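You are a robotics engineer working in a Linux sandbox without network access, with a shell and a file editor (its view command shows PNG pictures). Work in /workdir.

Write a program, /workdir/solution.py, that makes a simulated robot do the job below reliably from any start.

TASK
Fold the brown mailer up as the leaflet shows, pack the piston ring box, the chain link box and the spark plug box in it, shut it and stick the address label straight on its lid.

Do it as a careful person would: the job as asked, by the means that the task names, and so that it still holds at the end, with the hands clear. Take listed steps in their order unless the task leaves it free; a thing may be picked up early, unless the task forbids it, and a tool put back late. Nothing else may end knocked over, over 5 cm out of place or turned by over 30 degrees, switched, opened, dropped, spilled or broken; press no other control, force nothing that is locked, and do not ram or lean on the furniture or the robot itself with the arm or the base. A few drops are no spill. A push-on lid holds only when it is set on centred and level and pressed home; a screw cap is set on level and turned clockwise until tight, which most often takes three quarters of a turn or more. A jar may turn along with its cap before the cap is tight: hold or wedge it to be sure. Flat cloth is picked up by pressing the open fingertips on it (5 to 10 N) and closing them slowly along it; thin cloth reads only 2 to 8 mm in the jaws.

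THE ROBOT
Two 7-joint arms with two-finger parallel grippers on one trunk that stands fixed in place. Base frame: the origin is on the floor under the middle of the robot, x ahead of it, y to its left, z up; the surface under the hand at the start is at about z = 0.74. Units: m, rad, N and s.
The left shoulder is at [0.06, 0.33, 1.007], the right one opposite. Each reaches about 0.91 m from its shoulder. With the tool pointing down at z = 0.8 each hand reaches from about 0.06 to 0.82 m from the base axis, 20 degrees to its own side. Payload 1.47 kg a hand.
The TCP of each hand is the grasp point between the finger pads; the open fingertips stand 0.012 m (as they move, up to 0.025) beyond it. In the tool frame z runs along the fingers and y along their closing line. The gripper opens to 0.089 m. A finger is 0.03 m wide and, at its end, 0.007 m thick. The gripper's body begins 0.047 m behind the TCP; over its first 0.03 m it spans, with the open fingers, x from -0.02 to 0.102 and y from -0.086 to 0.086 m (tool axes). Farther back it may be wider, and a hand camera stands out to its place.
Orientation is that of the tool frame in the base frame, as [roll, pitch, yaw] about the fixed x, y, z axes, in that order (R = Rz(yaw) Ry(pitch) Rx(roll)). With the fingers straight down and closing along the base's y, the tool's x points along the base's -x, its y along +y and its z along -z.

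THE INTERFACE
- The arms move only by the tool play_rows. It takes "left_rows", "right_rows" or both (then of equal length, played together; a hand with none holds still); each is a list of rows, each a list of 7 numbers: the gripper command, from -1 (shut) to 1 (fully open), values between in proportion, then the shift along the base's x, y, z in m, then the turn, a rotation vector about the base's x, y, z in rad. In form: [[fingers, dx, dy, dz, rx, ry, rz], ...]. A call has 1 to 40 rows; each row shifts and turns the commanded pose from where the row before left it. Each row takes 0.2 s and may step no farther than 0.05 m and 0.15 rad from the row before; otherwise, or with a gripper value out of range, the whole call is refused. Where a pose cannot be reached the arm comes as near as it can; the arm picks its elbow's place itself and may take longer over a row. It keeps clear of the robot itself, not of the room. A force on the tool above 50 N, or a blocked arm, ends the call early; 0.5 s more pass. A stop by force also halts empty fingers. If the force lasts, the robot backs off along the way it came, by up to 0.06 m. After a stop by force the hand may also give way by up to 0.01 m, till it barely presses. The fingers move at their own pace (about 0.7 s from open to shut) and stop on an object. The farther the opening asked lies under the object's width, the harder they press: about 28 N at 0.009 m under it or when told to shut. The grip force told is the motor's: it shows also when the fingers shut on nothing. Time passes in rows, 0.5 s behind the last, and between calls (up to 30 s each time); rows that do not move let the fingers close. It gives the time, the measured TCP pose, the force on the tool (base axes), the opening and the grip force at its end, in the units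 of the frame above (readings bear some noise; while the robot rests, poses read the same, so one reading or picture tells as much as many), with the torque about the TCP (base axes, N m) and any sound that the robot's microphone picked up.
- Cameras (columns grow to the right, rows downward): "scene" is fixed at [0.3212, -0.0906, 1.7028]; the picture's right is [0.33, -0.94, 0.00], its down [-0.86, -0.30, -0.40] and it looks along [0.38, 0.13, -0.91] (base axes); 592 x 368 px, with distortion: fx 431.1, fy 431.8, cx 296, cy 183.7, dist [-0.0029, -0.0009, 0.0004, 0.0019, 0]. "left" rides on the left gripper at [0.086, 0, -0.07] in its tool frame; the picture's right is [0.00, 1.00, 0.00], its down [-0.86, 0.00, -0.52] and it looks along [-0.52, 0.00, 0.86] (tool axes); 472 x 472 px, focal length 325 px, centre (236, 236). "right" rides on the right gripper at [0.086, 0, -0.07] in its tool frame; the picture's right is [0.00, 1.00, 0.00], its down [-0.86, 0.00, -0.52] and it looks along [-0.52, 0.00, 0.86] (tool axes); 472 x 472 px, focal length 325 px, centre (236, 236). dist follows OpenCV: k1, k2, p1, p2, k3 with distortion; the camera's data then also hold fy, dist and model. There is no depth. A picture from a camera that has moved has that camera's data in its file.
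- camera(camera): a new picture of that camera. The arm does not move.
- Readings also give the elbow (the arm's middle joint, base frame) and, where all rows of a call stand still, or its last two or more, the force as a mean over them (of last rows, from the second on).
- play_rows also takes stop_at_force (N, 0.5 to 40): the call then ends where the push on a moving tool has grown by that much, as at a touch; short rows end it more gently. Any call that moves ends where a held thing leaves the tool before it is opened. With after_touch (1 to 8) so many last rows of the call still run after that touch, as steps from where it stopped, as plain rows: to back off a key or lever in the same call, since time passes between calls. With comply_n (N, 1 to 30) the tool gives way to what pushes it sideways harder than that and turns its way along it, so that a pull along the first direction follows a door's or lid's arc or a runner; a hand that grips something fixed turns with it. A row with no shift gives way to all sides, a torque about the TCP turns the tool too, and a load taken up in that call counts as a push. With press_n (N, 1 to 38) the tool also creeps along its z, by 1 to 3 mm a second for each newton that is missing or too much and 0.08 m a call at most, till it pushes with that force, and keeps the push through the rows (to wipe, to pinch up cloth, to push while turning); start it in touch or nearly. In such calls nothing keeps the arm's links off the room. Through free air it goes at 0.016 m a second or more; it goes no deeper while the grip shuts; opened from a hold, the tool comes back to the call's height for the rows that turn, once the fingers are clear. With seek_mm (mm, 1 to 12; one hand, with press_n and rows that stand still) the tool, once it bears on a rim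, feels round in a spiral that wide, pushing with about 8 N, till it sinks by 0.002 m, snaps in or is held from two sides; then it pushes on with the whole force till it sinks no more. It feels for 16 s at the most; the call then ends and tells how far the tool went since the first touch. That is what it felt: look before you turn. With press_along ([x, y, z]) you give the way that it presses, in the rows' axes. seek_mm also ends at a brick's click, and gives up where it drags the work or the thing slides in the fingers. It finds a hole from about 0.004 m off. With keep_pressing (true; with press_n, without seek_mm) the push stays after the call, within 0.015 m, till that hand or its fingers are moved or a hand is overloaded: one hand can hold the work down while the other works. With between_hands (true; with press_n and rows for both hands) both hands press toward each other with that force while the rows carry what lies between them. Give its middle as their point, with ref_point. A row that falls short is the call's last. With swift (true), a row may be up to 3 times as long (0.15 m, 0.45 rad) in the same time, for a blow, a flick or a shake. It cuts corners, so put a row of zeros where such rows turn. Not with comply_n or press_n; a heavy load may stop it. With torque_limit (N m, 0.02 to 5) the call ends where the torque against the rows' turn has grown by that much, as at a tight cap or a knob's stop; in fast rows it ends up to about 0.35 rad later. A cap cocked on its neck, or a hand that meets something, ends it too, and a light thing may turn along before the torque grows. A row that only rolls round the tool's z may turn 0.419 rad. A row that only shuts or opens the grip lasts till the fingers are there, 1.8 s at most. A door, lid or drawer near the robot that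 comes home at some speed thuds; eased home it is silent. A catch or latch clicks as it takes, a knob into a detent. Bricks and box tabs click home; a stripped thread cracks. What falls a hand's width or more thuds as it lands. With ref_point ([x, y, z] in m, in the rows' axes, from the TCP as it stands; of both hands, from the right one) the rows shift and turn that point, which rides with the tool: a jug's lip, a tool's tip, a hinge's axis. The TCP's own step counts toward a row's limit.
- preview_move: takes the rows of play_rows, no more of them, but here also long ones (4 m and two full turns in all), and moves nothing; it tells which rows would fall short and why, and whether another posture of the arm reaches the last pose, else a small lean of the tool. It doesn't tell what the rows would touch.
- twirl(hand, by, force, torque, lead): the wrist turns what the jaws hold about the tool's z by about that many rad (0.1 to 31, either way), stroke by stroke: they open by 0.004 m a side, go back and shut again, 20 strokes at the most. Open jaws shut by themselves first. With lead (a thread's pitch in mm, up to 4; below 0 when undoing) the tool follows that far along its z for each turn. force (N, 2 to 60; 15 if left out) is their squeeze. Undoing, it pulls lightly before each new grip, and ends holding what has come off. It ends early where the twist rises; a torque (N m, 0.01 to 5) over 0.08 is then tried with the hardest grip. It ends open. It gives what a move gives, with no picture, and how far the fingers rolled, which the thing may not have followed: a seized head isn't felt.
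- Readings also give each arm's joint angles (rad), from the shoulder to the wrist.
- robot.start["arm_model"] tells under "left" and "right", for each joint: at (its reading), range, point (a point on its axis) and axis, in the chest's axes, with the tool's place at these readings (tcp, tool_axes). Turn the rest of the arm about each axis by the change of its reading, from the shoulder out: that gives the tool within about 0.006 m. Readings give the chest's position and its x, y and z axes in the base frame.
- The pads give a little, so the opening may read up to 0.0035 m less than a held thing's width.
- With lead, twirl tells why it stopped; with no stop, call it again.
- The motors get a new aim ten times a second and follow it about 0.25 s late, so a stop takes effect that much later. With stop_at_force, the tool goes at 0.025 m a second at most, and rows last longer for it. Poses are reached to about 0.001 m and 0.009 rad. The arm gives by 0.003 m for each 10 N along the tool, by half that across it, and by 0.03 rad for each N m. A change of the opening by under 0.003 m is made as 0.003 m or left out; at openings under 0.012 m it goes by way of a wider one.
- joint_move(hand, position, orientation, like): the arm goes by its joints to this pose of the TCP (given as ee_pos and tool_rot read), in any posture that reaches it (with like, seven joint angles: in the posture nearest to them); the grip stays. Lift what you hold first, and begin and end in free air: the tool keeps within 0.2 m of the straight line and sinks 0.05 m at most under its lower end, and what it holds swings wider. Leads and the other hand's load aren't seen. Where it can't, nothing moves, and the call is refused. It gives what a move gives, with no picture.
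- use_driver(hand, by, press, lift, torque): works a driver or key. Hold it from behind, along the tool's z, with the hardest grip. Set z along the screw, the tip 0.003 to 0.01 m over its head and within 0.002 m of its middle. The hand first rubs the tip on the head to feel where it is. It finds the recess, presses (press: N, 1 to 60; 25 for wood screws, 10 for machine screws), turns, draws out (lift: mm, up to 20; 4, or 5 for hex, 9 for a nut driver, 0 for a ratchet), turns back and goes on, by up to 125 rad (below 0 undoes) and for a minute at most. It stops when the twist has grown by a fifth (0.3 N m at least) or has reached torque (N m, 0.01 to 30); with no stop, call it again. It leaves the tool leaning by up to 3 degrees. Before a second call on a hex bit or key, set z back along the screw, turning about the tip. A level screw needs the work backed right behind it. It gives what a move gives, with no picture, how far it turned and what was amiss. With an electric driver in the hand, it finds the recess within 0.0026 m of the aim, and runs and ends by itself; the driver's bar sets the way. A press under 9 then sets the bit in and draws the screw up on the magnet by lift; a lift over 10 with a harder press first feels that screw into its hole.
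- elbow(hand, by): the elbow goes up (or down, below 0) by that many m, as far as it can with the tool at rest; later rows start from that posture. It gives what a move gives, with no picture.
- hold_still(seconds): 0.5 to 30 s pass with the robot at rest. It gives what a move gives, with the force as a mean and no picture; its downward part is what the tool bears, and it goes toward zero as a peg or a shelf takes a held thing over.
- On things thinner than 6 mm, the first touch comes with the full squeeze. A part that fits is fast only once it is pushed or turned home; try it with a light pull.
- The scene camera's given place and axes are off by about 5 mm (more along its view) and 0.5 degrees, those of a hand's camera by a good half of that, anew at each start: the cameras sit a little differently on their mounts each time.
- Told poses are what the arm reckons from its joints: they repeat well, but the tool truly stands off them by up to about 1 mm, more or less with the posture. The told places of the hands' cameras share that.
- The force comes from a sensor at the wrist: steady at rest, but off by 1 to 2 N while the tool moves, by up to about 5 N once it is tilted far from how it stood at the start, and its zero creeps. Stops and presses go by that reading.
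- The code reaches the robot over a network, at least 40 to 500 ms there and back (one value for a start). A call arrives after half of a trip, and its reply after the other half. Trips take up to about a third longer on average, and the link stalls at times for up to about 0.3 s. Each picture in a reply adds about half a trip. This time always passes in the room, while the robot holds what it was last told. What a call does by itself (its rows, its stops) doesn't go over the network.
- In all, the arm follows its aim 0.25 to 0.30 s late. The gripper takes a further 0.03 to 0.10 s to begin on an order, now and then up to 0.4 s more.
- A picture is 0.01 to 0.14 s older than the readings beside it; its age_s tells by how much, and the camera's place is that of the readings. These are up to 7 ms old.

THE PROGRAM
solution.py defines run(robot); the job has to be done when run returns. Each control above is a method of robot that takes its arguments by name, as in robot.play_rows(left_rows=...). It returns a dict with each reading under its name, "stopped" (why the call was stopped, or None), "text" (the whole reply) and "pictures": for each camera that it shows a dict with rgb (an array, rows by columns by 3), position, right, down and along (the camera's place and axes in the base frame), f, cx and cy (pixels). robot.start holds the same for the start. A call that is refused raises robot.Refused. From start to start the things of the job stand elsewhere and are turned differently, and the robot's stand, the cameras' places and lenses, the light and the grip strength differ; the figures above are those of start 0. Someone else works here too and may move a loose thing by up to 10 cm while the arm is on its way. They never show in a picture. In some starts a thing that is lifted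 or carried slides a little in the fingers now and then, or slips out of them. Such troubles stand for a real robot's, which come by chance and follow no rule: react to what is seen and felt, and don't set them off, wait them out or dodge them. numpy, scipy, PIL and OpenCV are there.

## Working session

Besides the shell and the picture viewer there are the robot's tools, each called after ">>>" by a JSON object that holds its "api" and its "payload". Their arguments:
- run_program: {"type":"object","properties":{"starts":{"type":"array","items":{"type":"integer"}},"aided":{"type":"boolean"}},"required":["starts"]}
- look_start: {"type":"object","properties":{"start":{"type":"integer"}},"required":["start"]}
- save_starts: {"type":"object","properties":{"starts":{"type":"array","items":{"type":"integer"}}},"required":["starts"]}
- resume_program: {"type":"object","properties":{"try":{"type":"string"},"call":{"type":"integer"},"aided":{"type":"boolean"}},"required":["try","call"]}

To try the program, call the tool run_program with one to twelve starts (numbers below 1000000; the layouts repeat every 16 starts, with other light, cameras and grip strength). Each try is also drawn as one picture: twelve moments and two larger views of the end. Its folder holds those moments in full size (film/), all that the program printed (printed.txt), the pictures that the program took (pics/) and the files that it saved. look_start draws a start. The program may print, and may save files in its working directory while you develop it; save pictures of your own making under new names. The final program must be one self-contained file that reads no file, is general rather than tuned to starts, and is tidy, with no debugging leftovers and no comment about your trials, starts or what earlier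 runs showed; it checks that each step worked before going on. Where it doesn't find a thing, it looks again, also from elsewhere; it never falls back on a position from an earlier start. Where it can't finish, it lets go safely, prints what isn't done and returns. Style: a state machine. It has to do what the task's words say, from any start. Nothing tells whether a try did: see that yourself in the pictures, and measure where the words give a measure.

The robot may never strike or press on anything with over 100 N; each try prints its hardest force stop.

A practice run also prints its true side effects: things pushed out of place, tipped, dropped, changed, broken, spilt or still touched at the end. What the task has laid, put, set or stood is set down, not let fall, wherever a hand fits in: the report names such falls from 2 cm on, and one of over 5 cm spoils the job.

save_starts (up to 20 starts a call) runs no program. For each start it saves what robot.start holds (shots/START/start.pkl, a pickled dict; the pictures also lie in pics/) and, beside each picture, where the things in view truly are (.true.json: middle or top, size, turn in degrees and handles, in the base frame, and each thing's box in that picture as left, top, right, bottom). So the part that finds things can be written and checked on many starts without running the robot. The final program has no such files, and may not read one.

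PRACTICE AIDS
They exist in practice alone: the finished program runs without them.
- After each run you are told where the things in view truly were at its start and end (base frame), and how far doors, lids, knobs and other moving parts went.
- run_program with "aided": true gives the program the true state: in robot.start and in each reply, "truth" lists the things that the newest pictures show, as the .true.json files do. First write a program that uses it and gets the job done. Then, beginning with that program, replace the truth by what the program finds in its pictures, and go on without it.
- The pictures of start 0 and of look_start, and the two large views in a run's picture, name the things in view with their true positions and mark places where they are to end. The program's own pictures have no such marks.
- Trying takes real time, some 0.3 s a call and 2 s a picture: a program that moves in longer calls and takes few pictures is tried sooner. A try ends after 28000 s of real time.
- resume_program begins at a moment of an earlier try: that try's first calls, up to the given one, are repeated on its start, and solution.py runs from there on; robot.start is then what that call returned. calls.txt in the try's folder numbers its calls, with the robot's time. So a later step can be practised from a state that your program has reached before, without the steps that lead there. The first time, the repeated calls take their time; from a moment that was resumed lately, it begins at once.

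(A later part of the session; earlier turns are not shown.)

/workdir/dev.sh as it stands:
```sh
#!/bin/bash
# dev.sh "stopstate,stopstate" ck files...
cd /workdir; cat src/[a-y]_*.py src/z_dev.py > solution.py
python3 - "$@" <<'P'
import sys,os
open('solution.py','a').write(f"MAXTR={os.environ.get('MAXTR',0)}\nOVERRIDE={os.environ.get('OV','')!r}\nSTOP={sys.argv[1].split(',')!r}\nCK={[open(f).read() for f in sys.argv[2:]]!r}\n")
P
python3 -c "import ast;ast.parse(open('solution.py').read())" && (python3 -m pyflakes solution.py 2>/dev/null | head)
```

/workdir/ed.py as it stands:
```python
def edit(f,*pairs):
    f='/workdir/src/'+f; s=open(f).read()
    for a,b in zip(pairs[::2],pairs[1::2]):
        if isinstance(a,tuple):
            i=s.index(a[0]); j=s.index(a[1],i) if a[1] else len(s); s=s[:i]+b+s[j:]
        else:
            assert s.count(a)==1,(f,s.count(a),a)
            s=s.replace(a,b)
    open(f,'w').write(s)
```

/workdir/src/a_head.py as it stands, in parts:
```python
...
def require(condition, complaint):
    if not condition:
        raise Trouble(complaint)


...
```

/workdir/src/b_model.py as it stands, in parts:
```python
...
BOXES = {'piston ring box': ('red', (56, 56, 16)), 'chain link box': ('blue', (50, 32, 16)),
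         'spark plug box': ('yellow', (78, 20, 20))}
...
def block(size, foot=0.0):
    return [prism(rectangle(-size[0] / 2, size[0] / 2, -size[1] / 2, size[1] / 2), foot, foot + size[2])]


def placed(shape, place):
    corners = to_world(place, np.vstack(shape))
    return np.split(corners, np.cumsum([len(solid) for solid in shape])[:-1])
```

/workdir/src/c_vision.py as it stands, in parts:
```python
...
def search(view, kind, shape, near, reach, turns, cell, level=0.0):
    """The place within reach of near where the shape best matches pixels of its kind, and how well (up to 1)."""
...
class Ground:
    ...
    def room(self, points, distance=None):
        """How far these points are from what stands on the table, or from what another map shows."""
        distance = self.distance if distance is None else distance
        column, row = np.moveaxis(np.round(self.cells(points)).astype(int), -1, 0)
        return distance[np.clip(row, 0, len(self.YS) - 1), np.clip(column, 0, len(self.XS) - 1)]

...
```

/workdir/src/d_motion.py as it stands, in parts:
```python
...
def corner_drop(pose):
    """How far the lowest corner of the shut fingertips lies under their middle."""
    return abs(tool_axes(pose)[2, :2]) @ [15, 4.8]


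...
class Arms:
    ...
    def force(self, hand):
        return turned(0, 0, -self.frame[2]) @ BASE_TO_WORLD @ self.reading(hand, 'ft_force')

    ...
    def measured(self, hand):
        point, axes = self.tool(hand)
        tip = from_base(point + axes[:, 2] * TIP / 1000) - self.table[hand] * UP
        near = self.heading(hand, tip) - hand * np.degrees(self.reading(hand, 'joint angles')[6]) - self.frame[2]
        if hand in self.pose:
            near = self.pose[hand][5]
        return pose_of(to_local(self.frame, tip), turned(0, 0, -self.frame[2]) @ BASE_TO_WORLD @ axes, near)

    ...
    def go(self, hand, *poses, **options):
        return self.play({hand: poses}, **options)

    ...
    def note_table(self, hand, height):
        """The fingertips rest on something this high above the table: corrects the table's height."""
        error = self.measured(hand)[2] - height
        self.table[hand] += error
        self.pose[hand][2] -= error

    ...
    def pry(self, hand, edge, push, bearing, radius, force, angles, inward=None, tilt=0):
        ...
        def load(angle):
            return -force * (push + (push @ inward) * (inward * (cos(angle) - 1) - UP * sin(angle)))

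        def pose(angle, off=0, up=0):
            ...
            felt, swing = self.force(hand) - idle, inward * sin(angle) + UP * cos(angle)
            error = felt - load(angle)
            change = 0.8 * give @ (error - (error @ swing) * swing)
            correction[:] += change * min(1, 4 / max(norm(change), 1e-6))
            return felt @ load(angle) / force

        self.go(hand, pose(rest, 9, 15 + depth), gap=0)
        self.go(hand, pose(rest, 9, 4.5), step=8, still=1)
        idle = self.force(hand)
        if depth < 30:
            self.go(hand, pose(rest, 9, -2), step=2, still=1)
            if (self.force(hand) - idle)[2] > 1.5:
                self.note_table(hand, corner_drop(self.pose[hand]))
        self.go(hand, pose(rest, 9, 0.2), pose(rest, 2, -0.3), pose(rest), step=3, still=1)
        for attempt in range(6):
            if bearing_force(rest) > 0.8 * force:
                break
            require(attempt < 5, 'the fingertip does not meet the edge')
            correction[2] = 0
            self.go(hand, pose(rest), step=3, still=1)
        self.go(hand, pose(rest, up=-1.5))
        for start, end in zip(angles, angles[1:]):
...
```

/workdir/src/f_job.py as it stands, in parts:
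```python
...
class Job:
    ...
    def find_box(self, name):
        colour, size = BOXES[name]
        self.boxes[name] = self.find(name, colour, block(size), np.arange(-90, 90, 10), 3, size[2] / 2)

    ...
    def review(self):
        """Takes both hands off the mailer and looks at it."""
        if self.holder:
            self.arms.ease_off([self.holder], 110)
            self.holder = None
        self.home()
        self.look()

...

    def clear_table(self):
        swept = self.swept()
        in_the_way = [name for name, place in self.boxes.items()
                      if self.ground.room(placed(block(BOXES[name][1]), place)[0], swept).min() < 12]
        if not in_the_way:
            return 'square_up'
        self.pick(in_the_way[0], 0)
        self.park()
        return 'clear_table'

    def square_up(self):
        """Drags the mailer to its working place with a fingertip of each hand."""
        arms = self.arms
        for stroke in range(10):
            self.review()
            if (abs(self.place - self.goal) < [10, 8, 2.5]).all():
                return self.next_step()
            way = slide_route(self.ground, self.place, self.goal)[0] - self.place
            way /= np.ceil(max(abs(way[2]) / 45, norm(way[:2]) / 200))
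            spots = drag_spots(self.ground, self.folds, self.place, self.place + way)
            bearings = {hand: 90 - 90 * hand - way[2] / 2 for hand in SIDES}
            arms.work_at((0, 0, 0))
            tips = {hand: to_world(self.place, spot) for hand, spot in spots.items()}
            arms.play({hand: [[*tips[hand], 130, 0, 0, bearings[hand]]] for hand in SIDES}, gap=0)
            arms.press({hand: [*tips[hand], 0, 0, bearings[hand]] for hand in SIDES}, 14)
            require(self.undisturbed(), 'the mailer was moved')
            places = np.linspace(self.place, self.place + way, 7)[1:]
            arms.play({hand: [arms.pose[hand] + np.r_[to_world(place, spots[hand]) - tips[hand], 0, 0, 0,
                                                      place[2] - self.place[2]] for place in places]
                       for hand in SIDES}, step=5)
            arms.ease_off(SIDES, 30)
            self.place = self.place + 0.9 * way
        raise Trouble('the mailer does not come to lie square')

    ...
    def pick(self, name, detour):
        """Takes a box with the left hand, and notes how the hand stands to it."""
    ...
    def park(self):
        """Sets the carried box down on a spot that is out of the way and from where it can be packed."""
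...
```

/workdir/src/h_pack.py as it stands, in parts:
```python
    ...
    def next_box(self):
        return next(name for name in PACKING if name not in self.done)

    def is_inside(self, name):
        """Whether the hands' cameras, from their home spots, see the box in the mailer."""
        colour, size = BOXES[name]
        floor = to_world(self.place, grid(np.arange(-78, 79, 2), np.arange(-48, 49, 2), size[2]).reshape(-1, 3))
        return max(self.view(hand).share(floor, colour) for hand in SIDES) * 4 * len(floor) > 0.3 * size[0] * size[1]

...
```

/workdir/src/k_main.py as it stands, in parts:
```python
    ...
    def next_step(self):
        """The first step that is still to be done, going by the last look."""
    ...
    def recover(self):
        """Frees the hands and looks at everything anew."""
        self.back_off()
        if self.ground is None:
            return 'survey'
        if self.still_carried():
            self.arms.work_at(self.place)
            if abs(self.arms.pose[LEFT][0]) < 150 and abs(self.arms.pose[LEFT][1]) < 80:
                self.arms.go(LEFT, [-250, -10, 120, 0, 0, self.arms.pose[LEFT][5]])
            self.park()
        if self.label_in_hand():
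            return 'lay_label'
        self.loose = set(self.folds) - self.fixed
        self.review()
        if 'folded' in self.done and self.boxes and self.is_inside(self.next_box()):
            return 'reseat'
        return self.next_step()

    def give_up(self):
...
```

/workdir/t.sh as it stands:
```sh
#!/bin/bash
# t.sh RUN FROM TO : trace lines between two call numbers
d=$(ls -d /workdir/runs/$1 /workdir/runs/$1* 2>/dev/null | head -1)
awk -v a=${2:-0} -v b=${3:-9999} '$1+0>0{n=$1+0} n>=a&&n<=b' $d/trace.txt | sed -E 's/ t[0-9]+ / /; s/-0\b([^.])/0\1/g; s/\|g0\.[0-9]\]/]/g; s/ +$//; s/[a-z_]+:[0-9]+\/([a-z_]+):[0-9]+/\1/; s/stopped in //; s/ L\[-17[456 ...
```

```bash
cd /workdir; cat > /tmp/e2.py <<'P'
import sys; sys.path.insert(0,'/workdir')
from ed import edit
edit('d_motion.py',
"""        idle = self.force(hand)
        if depth < 30:
            self.go(hand, pose(rest, 9, -2), step=2, still=1)
            if (self.force(hand) - idle)[2] > 1.5:
                self.note_table(hand, corner_drop(self.pose[hand]))
""","""        require(self.measured(hand)[2] < self.pose[hand][2] + 4, 'something lies under the fingertip')
        idle = self.force(hand)
        for below in (2, 5) if depth < 30 else ():
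            self.go(hand, pose(rest, 9, -below), step=2, still=1)
            if (self.force(hand) - idle)[2] > 1.5:
                self.note_table(hand, corner_drop(self.pose[hand]))
                break
""")
edit('f_job.py',
("    def clear_table(self):","    def square_up(self):"),
'''    def in_the_way(self):
        swept = self.swept()
        return [name for name, place in self.boxes.items()
                if self.ground.room(placed(block(BOXES[name][1]), place)[0], swept).min() < 12]

    def clear_table(self):
        """Parks the boxes that lie where the mailer or the fingertips have to go, one at a time."""
        names = self.in_the_way()
        if names:
            self.pick(names[0], 0)
            self.park()
            return 'clear_table'
        if 'front_wall' not in self.done:
            return 'square_up'
        self.review()
        return self.next_step()

''')
edit('k_main.py',
"""        self.loose = set(self.folds) - self.fixed
        self.review()
        if 'folded' in self.done and self.boxes and self.is_inside(self.next_box()):
            return 'reseat'
        return self.next_step()
""","""        folded, self.loose = 'folded' in self.done, set(self.folds) - self.fixed
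        for name in () if folded else BOXES:
            self.find_box(name)
        self.review()
        if folded and self.boxes and self.is_inside(self.next_box()):
            return 'reseat'
        return 'clear_table' if not folded and self.in_the_way() else self.next_step()
""")
P
python3 /tmp/e2.py
# how far do measured heights sit above the command at the guard, in earlier traces?
python3 - <<'P'
import glob,re
for f in sorted(glob.glob('/workdir/runs/101_*/trace.txt')):
    L=[l for l in open(f) if '/pry:' in l]
    first=None; out=[]
    import collections
    c=collections.Counter(re.search(r'pry:(\d+)',l).group(1) for l in L)
    lines=sorted(c,key=int)
    for l in L:
        n=re.search(r'pry:(\d+)',l).group(1)
        if n in lines[1:3]:
            m=re.findall(r'([LR])\[(\S+) (\S+) (\S+)\|(\S+) (\S+) (\S+)\|',l)
            h=min(m,key=lambda e:abs(float(e[6])))
            out.append(f"{'a' if n==lines[1] else 'b'}{h[0]}z{h[3]}f{h[6]}")
    print(f[14:26],' '.join(out[:22]))
P
```

```text
101_start16/ aRz5f-0 bRz-2f-0 aLz4f0 bLz0f3 aLz21f1 aRz5f-0 bRz-1f2 aRz4f0 bRz0f3 aRz4f-0 bRz0f4 aLz5f0 bLz0f4 aLz4f0 bLz-0f4 aLz5f0 bLz0f5
101_start17/ aRz4f-0 bRz-2f-0 aLz4f0 bLz0f5 aLz21f-0 aRz4f-0 bRz-0f11 aRz4f-0 bRz-0f9 aRz4f-0 bRz-0f10 aLz4f0 bLz0f7 aLz4f-0 bLz-0f5 aLz4f-0 bLz-0f7
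101_start18/ aRz4f-0 bRz-0f7 aLz15f18 bRz7f22 aLz9f0 aLz8f-0 aLz8f-0 aLz8f-0 aLz8f-0 aLz8f-0
101_start20/ aRz5f0 bRz0f4 aLz4f0 bLz0f4 aLz18f0 aRz5f0 bRz0f4 aRz5f0 bRz0f4 aRz4f0 bRz-0f5 aLz4f0 bLz-0f8 aLz4f0 bLz-0f8 aLz4f0 bLz-0f7
101_start23/ aRz5f0 bRz-2f0 aLz4f-0 bLz1f4 aLz17f0 aRz5f0 bRz0f7 aRz4f0 bRz-0f6 aRz5f-0 bRz-0f4 aLz5f-1 bLz-0f3 aLz5f-1 bLz0f4 aLz4f-0 bLz0f4
101_start25/ aRz4f-0 bRz-2f0 aLz3f0 bLz-0f5 aLz17f0 aRz4f0 bRz-0f6 aRz4f0 bRz0f6 aRz4f0 bRz-0f8 aLz4f0 bLz0f4 aLz4f0 bLz-0f5 aLz4f0 bLz-0f4
```

```bash
cd /workdir; MAXTR=6 ./dev.sh none
```

```text
(no output)
```

>>> {"api": "run_program", "payload": {"starts": [18,19,21,24,26,27], "aided": true}}

```text
start 18: the program ran to its end; ended at 875 s after 454 calls; force stops 0; side effects: none; picture: runs/102_start18/film.png
truly, at the start (base frame, m): brown mailer middle [0.335, -0.14, 0.741], turned -88.0 degrees; piston ring box middle [0.631, -0.004, 0.748], turned 128.0 degrees; brown mailer inside top [0.339, -0.14, 0.743], turned -88.0 degrees; chain link box middle [0.602, 0.131, 0.748], turned 57.0 degrees; spark plug box middle [0.347, 0.248, 0.75], turned 26.0 degrees; address label middle [0.588, -0.335, 0.815], turned -90.0 degrees; label feeder middle [0.636, -0.335, 0.777], turned -90.0 degrees; brown mailer right lid wing middle [0.507, -0.238, 0.741], turned to 0.0 degrees (shut 90.0, open 0.0); brown mailer tuck flap middle [0.584, -0.133, 0.741], turned to -0.0 degrees (shut 90.0, open 0.0); brown mailer right back ear middle [0.422, -0.249, 0.741], turned to 0.0 degrees (shut 90.0, open 0.0); brown mailer lid middle [0.504, -0.135, 0.741], turned to -0.0 degrees (shut 90.0, open 0.0); brown mailer left inner wall middle [0.329, 0.051, 0.741], turned to 0.0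 degrees (shut 90.0, open 0.0); brown mailer left back ear middle [0.416, -0.026, 0.741], turned to 0.0 degrees (shut 90.0, open 0.0); brown mailer back wall middle [0.42, -0.138, 0.741], turned to -0.0 degrees (shut 90.0, open 0.0); brown mailer left lid wing middle [0.501, -0.032, 0.741], turned to 0.0 degrees (shut 90.0, open 0.0); brown mailer left wall top middle [0.33, 0.017, 0.741], turned to 0.0 degrees (shut 90.0, open 0.0)
truly, at the end (base frame, m): brown mailer middle [0.395, 0.022, 0.752], turned -92.0 degrees; piston ring box middle [0.585, 0.272, 0.748], turned 180.0 degrees; brown mailer inside top [0.399, 0.022, 0.753], turned -92.0 degrees; chain link box middle [0.505, 0.261, 0.748], turned 90.0 degrees; spark plug box middle [0.296, 0.23, 0.75], turned 45.0 degrees; address label middle [0.588, -0.335, 0.815], turned -90.0 degrees; brown mailer left front ear middle [0.339, 0.135, 0.792], turned to -15.7 degrees (shut 90.0, open 0.0); brown mailer right front ear middle [0.331, -0.086, 0.792], turned to -15.2 degrees (shut 90.0, open 0.0); brown mailer left inner wall middle [0.402, 0.214, 0.752], turned to 0.1 degrees (shut 90.0, open 0.0); brown mailer left wall top middle [0.4, 0.179, 0.752], turned to -0.2 degrees (shut 90.0, open 0.0); brown mailer right wall top middle [0.389, -0.135, 0.752], turned to -0.2 degrees (shut 90.0, open 0.0); brown mailer right inner wall middle [0.388, -0.169, 0.752], turned to 0.2 degrees (shut 90.0, open 0.0); brown mailer right outer wall middle [0.39, -0.1, 0.752], turned to 0.1 degrees (shut 90.0, open 0.0); brown mailer left outer wall middle [0.399, 0.145, 0.752], turned to 0.1 degrees (shut 90.0, open 0.0); brown mailer right back ear middle [0.474, -0.092, 0.742], turned to 0.1 degrees (shut 90.0, open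 0.0); brown mailer left back ear middle [0.482, 0.13, 0.742], turned to 0.1 degrees (shut 90.0, open 0.0)
truly, parts that move: brown mailer right lid wing turns from 90 (shut) to 0 (open) degrees: 0 at the start, 0 to 0 on the way, 0 at the end; brown mailer tuck flap turns from 90 (shut) to 0 (open) degrees: -0 at the start, -0 to -0 on the way, -0 at the end; brown mailer right back ear turns from 90 (shut) to 0 (open) degrees: 0 at the start, 0 to 0.1 on the way, 0.1 at the end; brown mailer lid turns from 90 (shut) to 0 (open) degrees: -0 at the start, -1.9 to 12.6 on the way, -1.8 at the end; brown mailer left inner wall turns from 90 (shut) to 0 (open) degrees: 0 at the start, 0 to 0.2 on the way, 0.1 at the end; brown mailer left back ear turns from 90 (shut) to 0 (open) degrees: 0 at the start, 0 to 0.2 on the way, 0.1 at the end; brown mailer back wall turns from 90 (shut) to 0 (open) degrees: -0 at the start, -0 to 29.2 on the way, 11 at the end; brown mailer left lid wing turns from 90 (shut) to 0 (open) degrees: 0 at the start, 0 to 6.7 on the way, 0.5 at the end
back_wall@180:something lies under the fingertip; back_wall@211:the mailer was moved; back_wall@239:the mailer was moved; back_wall@282:the mailer was moved; back_wall@310:the mailer was moved; END; shift_mailer; 454

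start 19: the program ran to its end; ended at 1467 s after 682 calls; force stops 0; side effects: none; picture: runs/102_start19/film.png
truly, at the start (base frame, m): brown mailer middle [0.561, -0.011, 0.741], turned 15.0 degrees; piston ring box middle [0.674, 0.319, 0.748], turned 99.0 degrees; brown mailer inside top [0.56, -0.007, 0.743], turned 15.0 degrees; chain link box middle [0.487, 0.364, 0.748], turned 101.0 degrees; spark plug box middle [0.594, 0.395, 0.75], turned 179.0 degrees; address label middle [0.636, -0.201, 0.815], turned -124.0 degrees; brown mailer left front ear middle [0.474, -0.12, 0.741], turned to -0.0 degrees (shut 90.0, open 0.0); brown mailer front wall middle [0.582, -0.093, 0.741], turned to 0.0 degrees (shut 90.0, open 0.0); brown mailer left outer wall middle [0.442, -0.042, 0.741], turned to -0.0 degrees (shut 90.0, open 0.0); brown mailer left wall top middle [0.409, -0.051, 0.741], turned to -0.0 degrees (shut 90.0, open 0.0); brown mailer left inner wall middle [0.375, -0.059, 0.741], turned to 0.0 degrees (shut 90.0, open 0.0); brown mailer left back ear middle [0.432, 0.042, 0.741], turned to 0.0 degrees (shut 90.0, open 0.0); brown mailer back wall middle [0.539, 0.072, 0.741], turned to -0.0 degrees (shut 90.0, open 0.0); label feeder middle [0.676, -0.227, 0.777], turned -124.0 degrees; brown mailer tuck flap middle [0.498, 0.231, 0.741], turned to -0.0 degrees (shut 90.0, open 0.0); brown mailer right front ear middle [0.69, -0.064, 0.741], turned to -0.0 degrees (shut 90.0, open 0.0)
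truly, at the end (base frame, m): brown mailer middle [0.526, -0.003, 0.741], turned -89.0 degrees; address label middle [0.522, -0.023, 0.804], turned -91.0 degrees; brown mailer right wall top middle [0.526, -0.091, 0.805], turned to 79.7 degrees (shut 90.0, open 0.0); brown mailer left wall top middle [0.525, 0.085, 0.805], turned to 80.8 degrees (shut 90.0, open 0.0); brown mailer left lid wing middle [0.526, 0.075, 0.779], turned to 94.7 degrees (shut 90.0, open 0.0); brown mailer right lid wing middle [0.528, -0.08, 0.779], turned to 95.8 degrees (shut 90.0, open 0.0); brown mailer left outer wall middle [0.525, 0.088, 0.773], turned to 89.6 degrees (shut 90.0, open 0.0); brown mailer right outer wall middle [0.526, -0.094, 0.773], turned to 89.6 degrees (shut 90.0, open 0.0); brown mailer right inner wall middle [0.526, -0.087, 0.775], turned to 99.6 degrees (shut 90.0, open 0.0); brown mailer left inner wall middle [0.525, 0.081, 0.775], turned to 98.4 degrees (shut 90.0, open 0.0); brown mailer lid middle [0.526, -0.003, 0.802], turned to 91.5 degrees (shut 90.0, open 0.0); label feeder middle [0.676, -0.227, 0.777], turned -124.0 degrees; brown mailer back wall middle [0.579, -0.002, 0.773], turned to 91.0 degrees (shut 90.0, open 0.0); brown mailer front wall middle [0.471, -0.003, 0.773], turned to 89.4 degrees (shut 90.0, open 0.0); brown mailer tuck flap middle [0.474, -0.003, 0.772], turned to 88.1 degrees (shut 90.0, open 0.0); new cylinder barrel middle [0.44, 0.528, 0.778], turned -90.0 degrees
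truly, parts that move: brown mailer left front ear turns from 90 (shut) to 0 (open) degrees: -0 at the start, -27.9 to 154.2 on the way, 89.5 at the end; brown mailer front wall turns from 90 (shut) to 0 (open) degrees: 0 at the start, -1.8 to 147 on the way, 89.4 at the end; brown mailer left outer wall turns from 90 (shut) to 0 (open) degrees: -0 at the start, -0 to 90.5 on the way, 89.6 at the end; brown mailer left wall top turns from 90 (shut) to 0 (open) degrees: -0 at the start, -0.2 to 84.7 on the way, 80.8 at the end; brown mailer left inner wall turns from 90 (shut) to 0 (open) degrees: 0 at the start, 0 to 154.6 on the way, 98.4 at the end; brown mailer left back ear turns from 90 (shut) to 0 (open) degrees: 0 at the start, -56.1 to 152.6 on the way, 89.5 at the end; brown mailer back wall turns from 90 (shut) to 0 (open) degrees: -0 at the start, -0 to 154.4 on the way, 91 at the end; brown mailer tuck flap turns from 90 (shut) to 0 (open) degrees: -0 at the start, -0 to 106.9 on the way, 88.1 at the end
END; None; 682

start 21: the program ran to its end; ended at 1469 s after 631 calls; force stops 0; side effects: none; picture: runs/102_start21/film.png
truly, at the start (base frame, m): brown mailer middle [0.454, -0.033, 0.741], turned -110.0 degrees; piston ring box middle [0.74, 0.177, 0.748], turned -54.0 degrees; brown mailer inside top [0.458, -0.034, 0.743], turned -110.0 degrees; chain link box middle [0.598, 0.235, 0.748], turned -109.0 degrees; spark plug box middle [0.447, 0.219, 0.75], turned -153.0 degrees; address label middle [0.577, -0.332, 0.815], turned -113.0 degrees; brown mailer left front ear middle [0.413, 0.1, 0.741], turned to -0.0 degrees (shut 90.0, open 0.0); brown mailer left inner wall middle [0.519, 0.147, 0.741], turned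 to 0.0 degrees (shut 90.0, open 0.0); brown mailer right front ear middle [0.338, -0.109, 0.741], turned to -0.0 degrees (shut 90.0, open 0.0); brown mailer right outer wall middle [0.413, -0.148, 0.741], turned to -0.0 degrees (shut 90.0, open 0.0); brown mailer left wall top middle [0.507, 0.115, 0.741], turned to 0.0 degrees (shut 90.0, open 0.0); brown mailer right wall top middle [0.401, -0.181, 0.741], turned to 0.0 degrees (shut 90.0, open 0.0); brown mailer left outer wall middle [0.496, 0.082, 0.741], turned to -0.0 degrees (shut 90.0, open 0.0); brown mailer front wall middle [0.374, -0.004, 0.741], turned to 0.0 degrees (shut 90.0, open 0.0); brown mailer right inner wall middle [0.39, -0.213, 0.741], turned to 0.0 degrees (shut 90.0, open 0.0); new cylinder barrel middle [0.44, 0.428, 0.778], turned -90.0 degrees
truly, at the end (base frame, m): brown mailer middle [0.526, 0.026, 0.741], turned -90.0 degrees; address label middle [0.524, 0.005, 0.804], turned -91.0 degrees; brown mailer right wall top middle [0.526, -0.062, 0.805], turned to 78.7 degrees (shut 90.0, open 0.0); brown mailer left wall top middle [0.526, 0.113, 0.805], turned to 80.9 degrees (shut 90.0, open 0.0); brown mailer right lid wing middle [0.528, -0.052, 0.779], turned to 95.7 degrees (shut 90.0, open 0.0); brown mailer left lid wing middle [0.527, 0.103, 0.779], turned to 94.2 degrees (shut 90.0, open 0.0); brown mailer right outer wall middle [0.526, -0.065, 0.773], turned to 89.7 degrees (shut 90.0, open 0.0); brown mailer left outer wall middle [0.526, 0.117, 0.773], turned to 89.6 degrees (shut 90.0, open 0.0); brown mailer right inner wall middle [0.526, -0.058, 0.775], turned to 100.5 degrees (shut 90.0, open 0.0); brown mailer left inner wall middle [0.526, 0.109, 0.775], turned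 to 98.4 degrees (shut 90.0, open 0.0); brown mailer lid middle [0.527, 0.026, 0.802], turned to 91.5 degrees (shut 90.0, open 0.0); brown mailer back wall middle [0.58, 0.026, 0.773], turned to 91.0 degrees (shut 90.0, open 0.0); brown mailer front wall middle [0.472, 0.025, 0.773], turned to 89.4 degrees (shut 90.0, open 0.0); brown mailer tuck flap middle [0.475, 0.025, 0.772], turned to 88.1 degrees (shut 90.0, open 0.0); label feeder middle [0.621, -0.35, 0.777], turned -113.0 degrees; new cylinder barrel middle [0.44, 0.428, 0.778], turned -90.0 degrees
truly, parts that move: brown mailer left front ear turns from 90 (shut) to 0 (open) degrees: -0 at the start, -27.9 to 155.2 on the way, 89.5 at the end; brown mailer left inner wall turns from 90 (shut) to 0 (open) degrees: 0 at the start, 0 to 154.6 on the way, 98.4 at the end; brown mailer right front ear turns from 90 (shut) to 0 (open) degrees: -0 at the start, -27.9 to 150.8 on the way, 89.5 at the end; brown mailer right outer wall turns from 90 (shut) to 0 (open) degrees: -0 at the start, -0.1 to 90.5 on the way, 89.7 at the end; brown mailer left wall top turns from 90 (shut) to 0 (open) degrees: 0 at the start, -0.8 to 85 on the way, 80.9 at the end; brown mailer right wall top turns from 90 (shut) to 0 (open) degrees: 0 at the start, 0 to 82.9 on the way, 78.7 at the end; brown mailer left outer wall turns from 90 (shut) to 0 (open) degrees: -0 at the start, -0.1 to 90.5 on the way, 89.6 at the end; brown mailer front wall turns from 90 (shut) to 0 (open) degrees: 0 at the start, 0 to 147.1 on the way, 89.4 at the end
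END; None; 631

start 24: the program ran to its end; ended at 1557 s after 664 calls; force stops 0; side effects: none; picture: runs/102_start24/film.png
truly, at the start (base frame, m): brown mailer middle [0.614, 0.048, 0.741], turned -125.0 degrees; piston ring box middle [0.546, 0.376, 0.748], turned 129.0 degrees; brown mailer inside top [0.617, 0.046, 0.743], turned -125.0 degrees; chain link box middle [0.691, 0.371, 0.748], turned 46.0 degrees; spark plug box middle [0.498, 0.229, 0.75], turned -19.0 degrees; address label middle [0.713, -0.228, 0.815], turned -103.0 degrees; new cylinder barrel middle [0.49, 0.528, 0.778], turned -90.0 degrees; new cylinder head middle [0.617, 0.528, 0.766], turned -90.0 degrees; brown mailer left front ear middle [0.609, 0.187, 0.741], turned to -0.0 degrees (shut 90.0, open 0.0); brown mailer right front ear middle [0.481, 0.005, 0.741], turned to -0.0 degrees (shut 90.0, open 0.0); brown mailer right inner wall middle [0.504, -0.109, 0.741], turned to 0.0 degrees (shut 90.0, open 0.0); brown mailer right wall top middle [0.524, -0.081, 0.741], turned to 0.0 degrees (shut 90.0, open 0.0); brown mailer right outer wall middle [0.544, -0.052, 0.741], turned to -0.0 degrees (shut 90.0, open 0.0); brown mailer front wall middle [0.544, 0.097, 0.741], turned to 0.0 degrees (shut 90.0, open 0.0); new camshaft middle [0.48, 0.676, 0.768], turned -90.0 degrees; brown mailer left wall top middle [0.704, 0.177, 0.741], turned to 0.0 degrees (shut 90.0, open 0.0)
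truly, at the end (base frame, m): brown mailer middle [0.527, -0.001, 0.741], turned -90.0 degrees; address label middle [0.525, -0.02, 0.804], turned -92.0 degrees; brown mailer right wall top middle [0.527, -0.089, 0.805], turned to 79.7 degrees (shut 90.0, open 0.0); brown mailer left wall top middle [0.527, 0.087, 0.805], turned to 78.2 degrees (shut 90.0, open 0.0); brown mailer right lid wing middle [0.528, -0.078, 0.779], turned to 95.5 degrees (shut 90.0, open 0.0); brown mailer right outer wall middle [0.527, -0.092, 0.773], turned to 89.6 degrees (shut 90.0, open 0.0); brown mailer right inner wall middle [0.527, -0.085, 0.775], turned to 99.6 degrees (shut 90.0, open 0.0); brown mailer left lid wing middle [0.528, 0.076, 0.779], turned to 94.8 degrees (shut 90.0, open 0.0); brown mailer left outer wall middle [0.527, 0.09, 0.773], turned to 89.7 degrees (shut 90.0, open 0.0); brown mailer left inner wall middle [0.527, 0.083, 0.775], turned to 101.0 degrees (shut 90.0, open 0.0); brown mailer lid middle [0.527, -0.001, 0.802], turned to 91.5 degrees (shut 90.0, open 0.0); brown mailer back wall middle [0.58, -0.001, 0.773], turned to 91.0 degrees (shut 90.0, open 0.0); brown mailer front wall middle [0.472, -0.001, 0.773], turned to 89.4 degrees (shut 90.0, open 0.0); brown mailer tuck flap middle [0.475, -0.001, 0.772], turned to 88.1 degrees (shut 90.0, open 0.0); label feeder middle [0.756, -0.239, 0.777], turned -104.0 degrees; new cylinder barrel middle [0.49, 0.528, 0.778], turned -90.0 degrees
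truly, parts that move: brown mailer left front ear turns from 90 (shut) to 0 (open) degrees: -0 at the start, -28.8 to 152.6 on the way, 89.5 at the end; brown mailer right front ear turns from 90 (shut) to 0 (open) degrees: -0 at the start, -28.8 to 151.6 on the way, 89.5 at the end; brown mailer right inner wall turns from 90 (shut) to 0 (open) degrees: 0 at the start, 0 to 154.6 on the way, 99.6 at the end; brown mailer right wall top turns from 90 (shut) to 0 (open) degrees: 0 at the start, -1.1 to 84.9 on the way, 79.7 at the end; brown mailer right outer wall turns from 90 (shut) to 0 (open) degrees: -0 at the start, -0 to 90.5 on the way, 89.6 at the end; brown mailer front wall turns from 90 (shut) to 0 (open) degrees: 0 at the start, -2.8 to 147.3 on the way, 89.4 at the end; brown mailer left wall top turns from 90 (shut) to 0 (open) degrees: 0 at the start, -0.4 to 82.6 on the way, 78.2 at the end; brown mailer back wall turns from 90 (shut) to 0 (open) degrees: -0 at the start, -0 to 154.1 on the way, 91 at the end
END; None; 664

start 26: the program ran to its end; ended at 1398 s after 672 calls; force stops 0; side effects: none; picture: runs/102_start26/film.png
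truly, at the start (base frame, m): brown mailer middle [0.562, -0.09, 0.741], turned -113.0 degrees; piston ring box middle [0.608, 0.224, 0.748], turned -38.0 degrees; brown mailer inside top [0.566, -0.092, 0.743], turned -113.0 degrees; chain link box middle [0.701, 0.303, 0.748], turned -83.0 degrees; spark plug box middle [0.772, 0.105, 0.75], turned -34.0 degrees; address label middle [0.534, -0.377, 0.815], turned -95.0 degrees; new cylinder head middle [0.617, 0.428, 0.766], turned -90.0 degrees; brown mailer left inner wall middle [0.637, 0.086, 0.741], turned to 0.0 degrees (shut 90.0, open 0.0); new cylinder barrel middle [0.49, 0.428, 0.778], turned -90.0 degrees; brown mailer left wall top middle [0.624, 0.055, 0.741], turned to 0.0 degrees (shut 90.0, open 0.0); finned cam cover middle [0.735, 0.433, 0.752], turned -90.0 degrees; brown mailer left front ear middle [0.528, 0.045, 0.741], turned to -0.0 degrees (shut 90.0, open 0.0); brown mailer left outer wall middle [0.61, 0.023, 0.741], turned to -0.0 degrees (shut 90.0, open 0.0); brown mailer right front ear middle [0.441, -0.16, 0.741], turned to -0.0 degrees (shut 90.0, open 0.0); brown mailer left back ear middle [0.683, -0.021, 0.741], turned to 0.0 degrees (shut 90.0, open 0.0); brown mailer front wall middle [0.484, -0.057, 0.741], turned to 0.0 degrees (shut 90.0, open 0.0)
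truly, at the end (base frame, m): brown mailer middle [0.525, -0.004, 0.741], turned -90.0 degrees; address label middle [0.523, -0.024, 0.804], turned -91.0 degrees; brown mailer right wall top middle [0.526, -0.092, 0.805], turned to 77.4 degrees (shut 90.0, open 0.0); brown mailer left wall top middle [0.525, 0.084, 0.805], turned to 77.8 degrees (shut 90.0, open 0.0); brown mailer right lid wing middle [0.527, -0.081, 0.779], turned to 96.2 degrees (shut 90.0, open 0.0); brown mailer left lid wing middle [0.526, 0.074, 0.779], turned to 93.6 degrees (shut 90.0, open 0.0); brown mailer right outer wall middle [0.526, -0.095, 0.773], turned to 89.7 degrees (shut 90.0, open 0.0); brown mailer left outer wall middle [0.525, 0.087, 0.773], turned to 89.7 degrees (shut 90.0, open 0.0); brown mailer right inner wall middle [0.526, -0.088, 0.775], turned to 101.7 degrees (shut 90.0, open 0.0); brown mailer left inner wall middle [0.525, 0.08, 0.775], turned to 101.4 degrees (shut 90.0, open 0.0); brown mailer lid middle [0.526, -0.004, 0.802], turned to 91.5 degrees (shut 90.0, open 0.0); brown mailer back wall middle [0.579, -0.003, 0.773], turned to 91.0 degrees (shut 90.0, open 0.0); brown mailer front wall middle [0.471, -0.004, 0.773], turned to 89.3 degrees (shut 90.0, open 0.0); brown mailer tuck flap middle [0.474, -0.004, 0.772], turned to 88.1 degrees (shut 90.0, open 0.0); label feeder middle [0.581, -0.381, 0.777], turned -95.0 degrees; new cylinder barrel middle [0.49, 0.428, 0.778], turned -90.0 degrees
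truly, parts that move: brown mailer left inner wall turns from 90 (shut) to 0 (open) degrees: 0 at the start, 0 to 154.6 on the way, 101.4 at the end; brown mailer left wall top turns from 90 (shut) to 0 (open) degrees: 0 at the start, -0.9 to 81.7 on the way, 77.8 at the end; brown mailer left front ear turns from 90 (shut) to 0 (open) degrees: -0 at the start, -35.6 to 153.9 on the way, 89.5 at the end; brown mailer left outer wall turns from 90 (shut) to 0 (open) degrees: -0 at the start, -0.1 to 90.5 on the way, 89.7 at the end; brown mailer right front ear turns from 90 (shut) to 0 (open) degrees: -0 at the start, -35.6 to 152.1 on the way, 89.5 at the end; brown mailer left back ear turns from 90 (shut) to 0 (open) degrees: 0 at the start, -59.8 to 154.4 on the way, 89.5 at the end; brown mailer front wall turns from 90 (shut) to 0 (open) degrees: 0 at the start, -2.7 to 148.8 on the way, 89.3 at the end; brown mailer back wall turns from 90 (shut) to 0 (open) degrees: -0 at the start, -0 to 155.5 on the way, 91 at the end
END; None; 672

start 27: the program ran to its end; ended at 1375 s after 668 calls; force stops 0; side effects: none; picture: runs/102_start27/film.png
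truly, at the start (base frame, m): brown mailer middle [0.572, -0.013, 0.741], turned -108.0 degrees; piston ring box middle [0.441, 0.128, 0.748], turned 5.0 degrees; brown mailer inside top [0.576, -0.014, 0.743], turned -108.0 degrees; chain link box middle [0.497, 0.272, 0.748], turned 74.0 degrees; spark plug box middle [0.736, 0.283, 0.75], turned 40.0 degrees; address label middle [0.642, -0.333, 0.815], turned -122.0 degrees; brown mailer right front ear middle [0.457, -0.091, 0.741], turned to -0.0 degrees (shut 90.0, open 0.0); brown mailer right wall top middle [0.522, -0.162, 0.741], turned to 0.0 degrees (shut 90.0, open 0.0); brown mailer right outer wall middle [0.533, -0.129, 0.741], turned to -0.0 degrees (shut 90.0, open 0.0); brown mailer right inner wall middle [0.511, -0.194, 0.741], turned to 0.0 degrees (shut 90.0, open 0.0); brown mailer left front ear middle [0.527, 0.12, 0.741], turned to -0.0 degrees (shut 90.0, open 0.0); brown mailer front wall middle [0.491, 0.014, 0.741], turned to 0.0 degrees (shut 90.0, open 0.0); brown mailer left inner wall middle [0.632, 0.169, 0.741], turned to 0.0 degrees (shut 90.0, open 0.0); brown mailer left wall top middle [0.622, 0.137, 0.741], turned to 0.0 degrees (shut 90.0, open 0.0); brown mailer right back ear middle [0.616, -0.145, 0.741], turned to 0.0 degrees (shut 90.0, open 0.0); brown mailer left outer wall middle [0.611, 0.104, 0.741], turned to -0.0 degrees (shut 90.0, open 0.0)
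truly, at the end (base frame, m): brown mailer middle [0.525, -0.006, 0.741], turned -90.0 degrees; address label middle [0.523, -0.026, 0.804], turned -90.0 degrees; brown mailer right wall top middle [0.526, -0.093, 0.805], turned to 79.6 degrees (shut 90.0, open 0.0); brown mailer left wall top middle [0.525, 0.082, 0.805], turned to 77.5 degrees (shut 90.0, open 0.0); brown mailer right lid wing middle [0.527, -0.083, 0.779], turned to 96.1 degrees (shut 90.0, open 0.0); brown mailer right outer wall middle [0.526, -0.097, 0.773], turned to 89.6 degrees (shut 90.0, open 0.0); brown mailer left lid wing middle [0.526, 0.072, 0.779], turned to 94.4 degrees (shut 90.0, open 0.0); brown mailer right inner wall middle [0.526, -0.09, 0.775], turned to 99.6 degrees (shut 90.0, open 0.0); brown mailer left outer wall middle [0.525, 0.085, 0.773], turned to 89.7 degrees (shut 90.0, open 0.0); brown mailer left inner wall middle [0.525, 0.078, 0.775], turned to 101.7 degrees (shut 90.0, open 0.0); brown mailer lid middle [0.526, -0.006, 0.802], turned to 91.5 degrees (shut 90.0, open 0.0); brown mailer back wall middle [0.579, -0.005, 0.773], turned to 91.0 degrees (shut 90.0, open 0.0); brown mailer front wall middle [0.471, -0.006, 0.773], turned to 89.3 degrees (shut 90.0, open 0.0); brown mailer tuck flap middle [0.474, -0.006, 0.772], turned to 88.1 degrees (shut 90.0, open 0.0); label feeder middle [0.682, -0.358, 0.777], turned -123.0 degrees; new cylinder barrel middle [0.49, 0.428, 0.778], turned -90.0 degrees
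truly, parts that move: brown mailer right front ear turns from 90 (shut) to 0 (open) degrees: -0 at the start, -30.9 to 152.8 on the way, 89.5 at the end; brown mailer right wall top turns from 90 (shut) to 0 (open) degrees: 0 at the start, -0.3 to 83.1 on the way, 79.6 at the end; brown mailer right outer wall turns from 90 (shut) to 0 (open) degrees: -0 at the start, -0.1 to 90.5 on the way, 89.6 at the end; brown mailer right inner wall turns from 90 (shut) to 0 (open) degrees: 0 at the start, 0 to 154.6 on the way, 99.6 at the end; brown mailer left front ear turns from 90 (shut) to 0 (open) degrees: -0 at the start, -30.9 to 152.6 on the way, 89.5 at the end; brown mailer front wall turns from 90 (shut) to 0 (open) degrees: 0 at the start, -2.8 to 147.8 on the way, 89.3 at the end; brown mailer left inner wall turns from 90 (shut) to 0 (open) degrees: 0 at the start, 0 to 154.5 on the way, 101.7 at the end; brown mailer left wall top turns from 90 (shut) to 0 (open) degrees: 0 at the start, -0.2 to 82.6 on the way, 77.5 at the end
END; None; 668
```

```bash
cd /workdir; grep -n "TROUBLE\|^goal" runs/102_start18/trace.txt | cut -c1-120; W=160 ./t.sh 102_start18 166 245 | grep -v "step_asid\| look " | cut -c1-160
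```

```text
21:goal [-25. 420.   0.] edge 245.0 -0.4 0.0 6 632 -50 -129 605 -30 -246 350 -60
36:goal [-25. 420.   0.] edge 245.0 -0.4 0.0 -270 585 -0 -129 605 -30 -246 350 -60
50:goal [-25. 420.   0.] edge 245.0 -0.4 0.0 -270 585 -0 -260 505 0 -246 350 -60
73:goal [-25. 420.   0.] edge 245.0 -0.4 0.0 -270 585 -0 -260 505 0 -220 305 -45
75:goal [-25. 420.   0.] edge 245.0 -0.4 0.0 -270 585 -0 -260 505 0 -220 305 -45
174:TROUBLE something lies under the fingertip
204:TROUBLE the mailer was moved
229:TROUBLE the mailer was moved
256:goal [-25. 420.   0.] edge 245.0 -0.1 -0.2 -270 590 -90 -261 509 10 -220 295 -45
260:goal [-25. 420.   0.] edge 245.0 -0.1 -0.2 -270 590 -90 -261 509 10 -220 295 -45
272:TROUBLE the mailer was moved
297:TROUBLE the mailer was moved
323:goal [-25. 420.   0.] edge 245.0 -0.1 -0.2 -270 590 -90 -261 509 10 -230 295 -45
328:goal [-25. 420.   0.] edge 245.0 -0.1 -0.2 -270 590 -90 -261 509 10 -230 295 -45
166 pry L[-99 224 2|-1 6 0] R[1 -22 7|0 -1 23] M -1 0 1 0
167 pry L[-99 224 0|-2 5 0] R[1 -23 7|-1 0 22] M -1 0 1 0
168 pry L[-98 214 53|-2 5 0] R[1 -23 8|1 -1 22] M -1 0 1 1 BA=13 LI=10 Lwi=3
169 pry L[-98 190 96|-1 4 1] R[1 -23 7|1 -2 24] M -1 0 1 0 BA=29 LI=13 Lwi=7
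170 pry L[-97 151 127|0 0 0] R[1 -23 7|0 -1 23] M -1 0 1 0 BA=9 Lwi=0
171 back_wall:1277 L[-157 161 137|0 0 0] R[1 -23 7|0 -1 23] M -1 0 1 0
172 home R[1 -23 7|-1 0 22] M -1 0 1 0
  LOOK (-1,) err 0.0 -0.2 -0.9 FR=87/86 Lfr=-16/-16 Rfr=-14/-16 BA=9/9 LI=-3/13 cpu1.0
178 back_wall:1282 L[-35 304 70|0 0 0] R[1 -22 7|-1 -1 23] M 0 0 1 0 LI=-2
179 pry L[-37 301 46|-1 -1 1] R[1 -22 7|-1 0 22] M 0 0 1 0
180 pry L[-34 303 12|-1 -5 8] R[1 -22 7|0 -1 22] M 0 0 1 0
TROUBLE something lies under the fingertip
STATE recover 180 1
181 back_off L[-39 301 52|0 0 0] R[1 -22 7|0 -1 22] M 0 0 1 0
  PULL -1 -39 302 230 -8 -2 90 by 30
182 back_off L[-50 274 230|0 0 0] R[1 -22 7|0 -1 23] M 0 0 1 0
183 back_off L[-51 274 230|0 0 0] R[2 -35 46|-1 0 0] M 2 -2 1 5 FR=82
184 back_off L[-51 274 230|0 0 0] R[2 -35 230|0 0 0] M 2 -2 1 8
  PULL -1 -71 691 280 -8 -2 90 by 24
192 home M 2 -2 1 8
193 swing_to M 2 -2 1 8  joint_move J -0.2 -0.3 0.6 2.2 0.2 1.2 1.9
194 swing_to M 2 -2 1 8  joint_move J 0.4 -0.2 0.0 2.2 0.0 1.2 2.0
  LOOK () err 0.7 1.0 -0.0 FR=84/82 Lfr=-11/-16 Rfr=-16/-16 BA=2/9 LI=-2/-2 TU=0/0 Lba=1/0 Rba=0/0 cpu2.7
STATE back_wall 201 1
202 hold_down L[-177 14 250|0 0 0] R[69 -9 178|0 0 0] M -1 -1 0 8
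203 hold_down L[-178 14 250|0 0 0] R[0 -20 131|0 0 0] M -1 -1 0 8
  LOOK (-1,) err 0.9 0.3 -0.2 FR=86/82 Lfr=-19/-16 Rfr=-17/-16 BA=1/9 LI=-2/-2 TU=0/0 Lba=-1/0 Rba=0/0 cpu0.7
205 press L[-178 14 250|0 0 0] R[0 -20 27|0 0 0] M -1 0 0 8
206 press L[-178 14 250|0 0 0] R[-1 -20 13|0 0 0] M -1 0 0 3
207 press L[-178 14 250|0 0 0] R[1 -22 7|2 1 14] M -1 0 0 0
208 press L[-178 14 250|0 0 0] R[1 -22 7|4 -3 22] M -1 0 0 0
209 press L[-178 14 250|0 0 0] R[1 -22 7|0 0 20] M -1 0 0 0
210 press L[-178 14 250|0 0 0] R[1 -22 7|1 0 24] M -1 0 0 0
  LOOK (-1,) err 0.1 -1.0 -0.4 FR=82/82 Lfr=-16/-16 Rfr=-17/-16 BA=9/9 LI=-2/-2 TU=0/0 Lba=-1/0 Rba=0/0 cpu0.8
TROUBLE the mailer was moved
STATE recover 211 1
212 back_off L[-177 14 250|0 0 0] R[3 -33 45|0 0 0] M 2 -4 0 8
213 back_off L[-177 15 250|0 0 0] R[3 -34 230|0 0 -1] M 2 -4 0 8
221 home M 2 -4 0 8
222 swing_to M 2 -4 0 8  joint_move J 0.4 -0.2 0.0 2.2 0.0 1.2 2.0
  LOOK () err 0.6 0.7 -0.1 FR=82/80 Lfr=-10/-16 Rfr=-8/-16 BA=2/9 LI=-2/-2 TU=0/0 Lba=0/0 Rba=0/0 cpu2.6
STATE back_wall 229 1
230 hold_down L[-177 14 250|0 0 0] R[69 -7 178|0 0 0] M -1 -1 0 8
231 hold_down L[-178 14 250|0 0 0] R[0 -20 130|0 0 0] M -1 -1 0 8
  LOOK (-1,) err 0.7 -0.0 -0.2 FR=85/80 Lfr=-18/-16 Rfr=-8/-16 BA=1/9 LI=-2/-2 TU=0/0 Lba=-1/0 Rba=0/0 cpu0.9
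233 press L[-177 14 250|0 0 0] R[0 -20 28|0 0 0] M -1 0 0 8
234 press L[-177 14 250|0 0 0] R[0 -20 13|0 0 0] M -1 -1 0 3
235 press L[-177 14 250|0 0 0] R[2 -21 7|0 2 11] M -1 -1 0 0
236 press L[-177 14 250|0 0 0] R[2 -21 7|5 -3 23] M -1 -1 0 0
237 press L[-178 14 250|0 0 0] R[2 -21 7|-2 1 19] M -1 -1 0 0
238 press L[-178 14 250|0 0 0] R[2 -21 7|2 -2 25] M -1 -1 0 0
  LOOK (-1,) err -0.0 -0.2 -0.5 FR=81/80 Lfr=-16/-16 Rfr=-8/-16 BA=9/9 LI=-2/-2 TU=0/0 Lba=0/0 Rba=0/0 cpu0.9
TROUBLE the mailer was moved
STATE recover 239 1
240 back_off L[-177 15 250|0 0 0] R[3 -32 45|0 0 0] M 2 -3 0 8 FR=80
241 back_off L[-177 15 250|0 0 0] R[3 -32 231|0 0 0] M 2 -3 0 8
```

View /workdir/runs/102_start18/film.png

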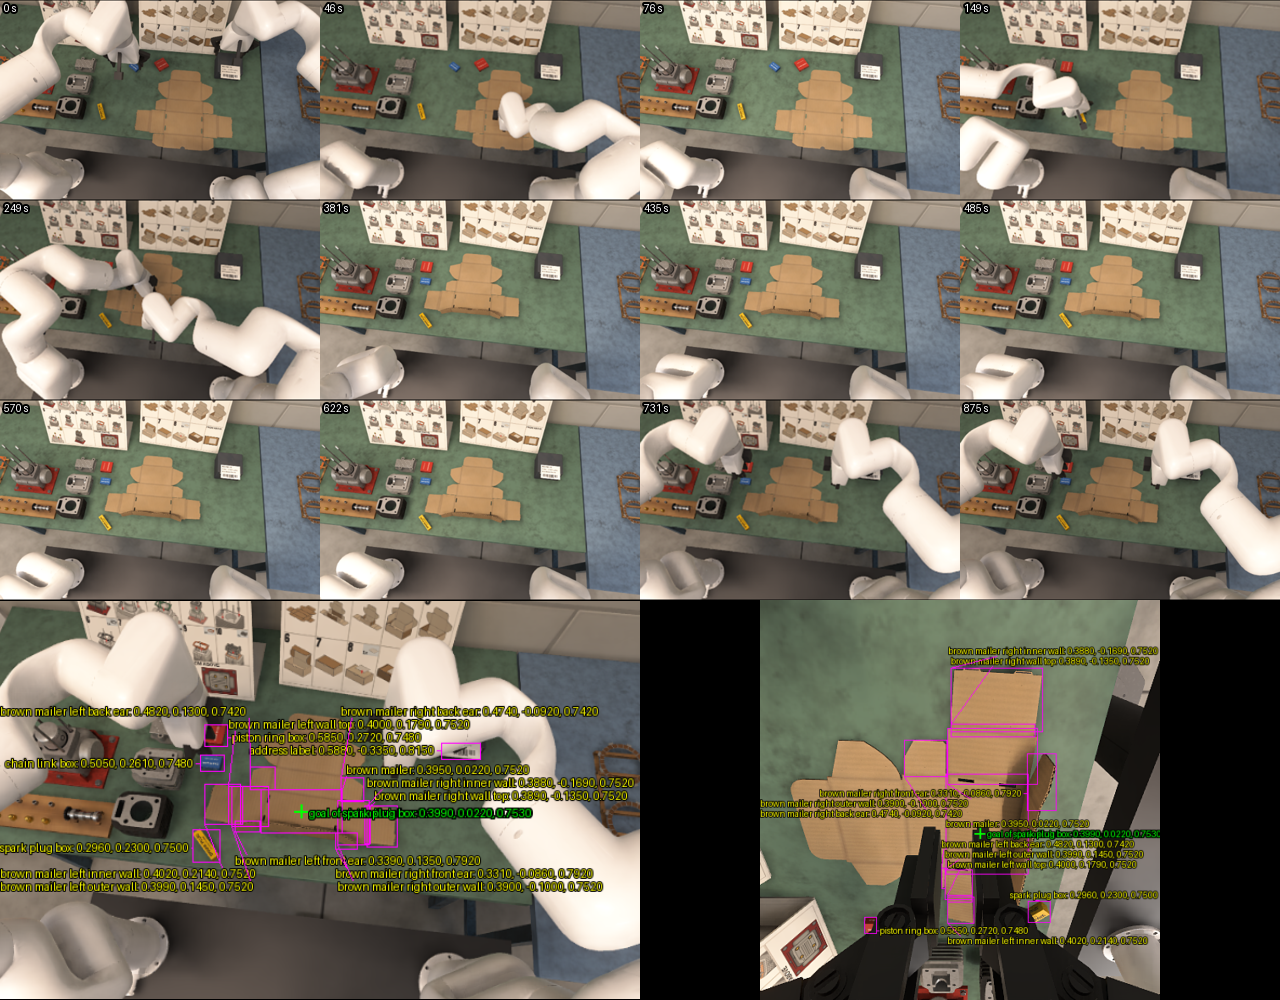

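```bash
cd /workdir; python3 - <<'P'
import json,glob
for s in range(16):
    fs=glob.glob(f'shots/{s}/**/*scene*.true.json',recursive=True)
    if not fs: print(s,'none'); continue
    d=json.load(open(fs[0])); d=d if isinstance(d,list) else d.get('things',d)
    print(s,*[(t['name'][:14],[round(v,3) for v in t['centre']],t.get('size'),t.get('yaw')) for t in d if 'leaflet' in t['name'] or 'poster' in t['name'] or 'sheet' in t['name'] or 'manual' in t['name']])
P
for d in runs/*_start2 runs/101_start1[67] runs/102_start2[1467]; do [ -f $d/trace.txt ] && { echo $d $(grep -m1 '^goal' $d/trace.txt | cut -c1-36); grep -E "pry:[0-9]+ L\[-3[3-7] (29|30|31)" $d/trace.txt | head -3 | sed -E 's/.*pry:[0-9]+ (L[^]]*\]).*/   \1/' | tr '\n' ' '; echo; }; done
```

```text
0
1
2
3
4
5
6
7
8
9
10
11
12
13
14
15
runs/084_start2 goal [ -5. 420. 0.] edge 250.0 {-1

runs/086_start2 goal [ -5. 420. 0.] edge 250.0 -1.
   L[-35 297 57|-1 0 -1|g0.0]    L[-33 299 19|-1 -2 3|g0.0] 
runs/090_start2 goal [ -5. 420. 0.] edge 250.0 -1.
   L[-35 298 58|-1 0 -1|g0.0]    L[-35 300 20|-1 -2 4|g0.0] 
runs/101_start16 goal [-10. 500. 0.] edge 450.0 -0.
   L[-35 306 65|-1 -1 2|g0.0]    L[-35 304 21|-1 -1 1|g0.0]    L[-37 296 19|-2 8 2|g0.0] 
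runs/101_start17 goal [ 55. 405. 0.] edge 350.0 -0.
   L[-35 296 61|0 0 -1|g0.0]    L[-35 297 21|0 -0 -0|g0.0] 
runs/102_start21 goal [-35. 445. 0.] edge 345.0 0.4
   L[-35 299 61|0 -0 0|g0.0]    L[-35 298 20|1 -0 0|g0.0] 
runs/102_start24 goal [ 0. 450. 0.] edge 395.0 -0.
   L[-35 300 60|0 1 0|g0.0]    L[-35 300 19|0 1 0|g0.0]    L[-36 290 16|1 7 2|g0.0] 
runs/102_start26 goal [ 0. 450. 0.] edge 395.0 0.1
   L[-34 300 58|0 -0 -0|g0.0]    L[-34 300 17|0 -0 -0|g0.0]    L[-35 290 15|1 6 1|g0.0] 
runs/102_start27 goal [ 0. 450. 0.] edge 395.0 0.2
   L[-36 299 58|-1 -0 -1|g0.0]    L[-35 300 18|-0 -0 -0|g0.0]    L[-35 290 14|0 4 1|g0.0] 
```

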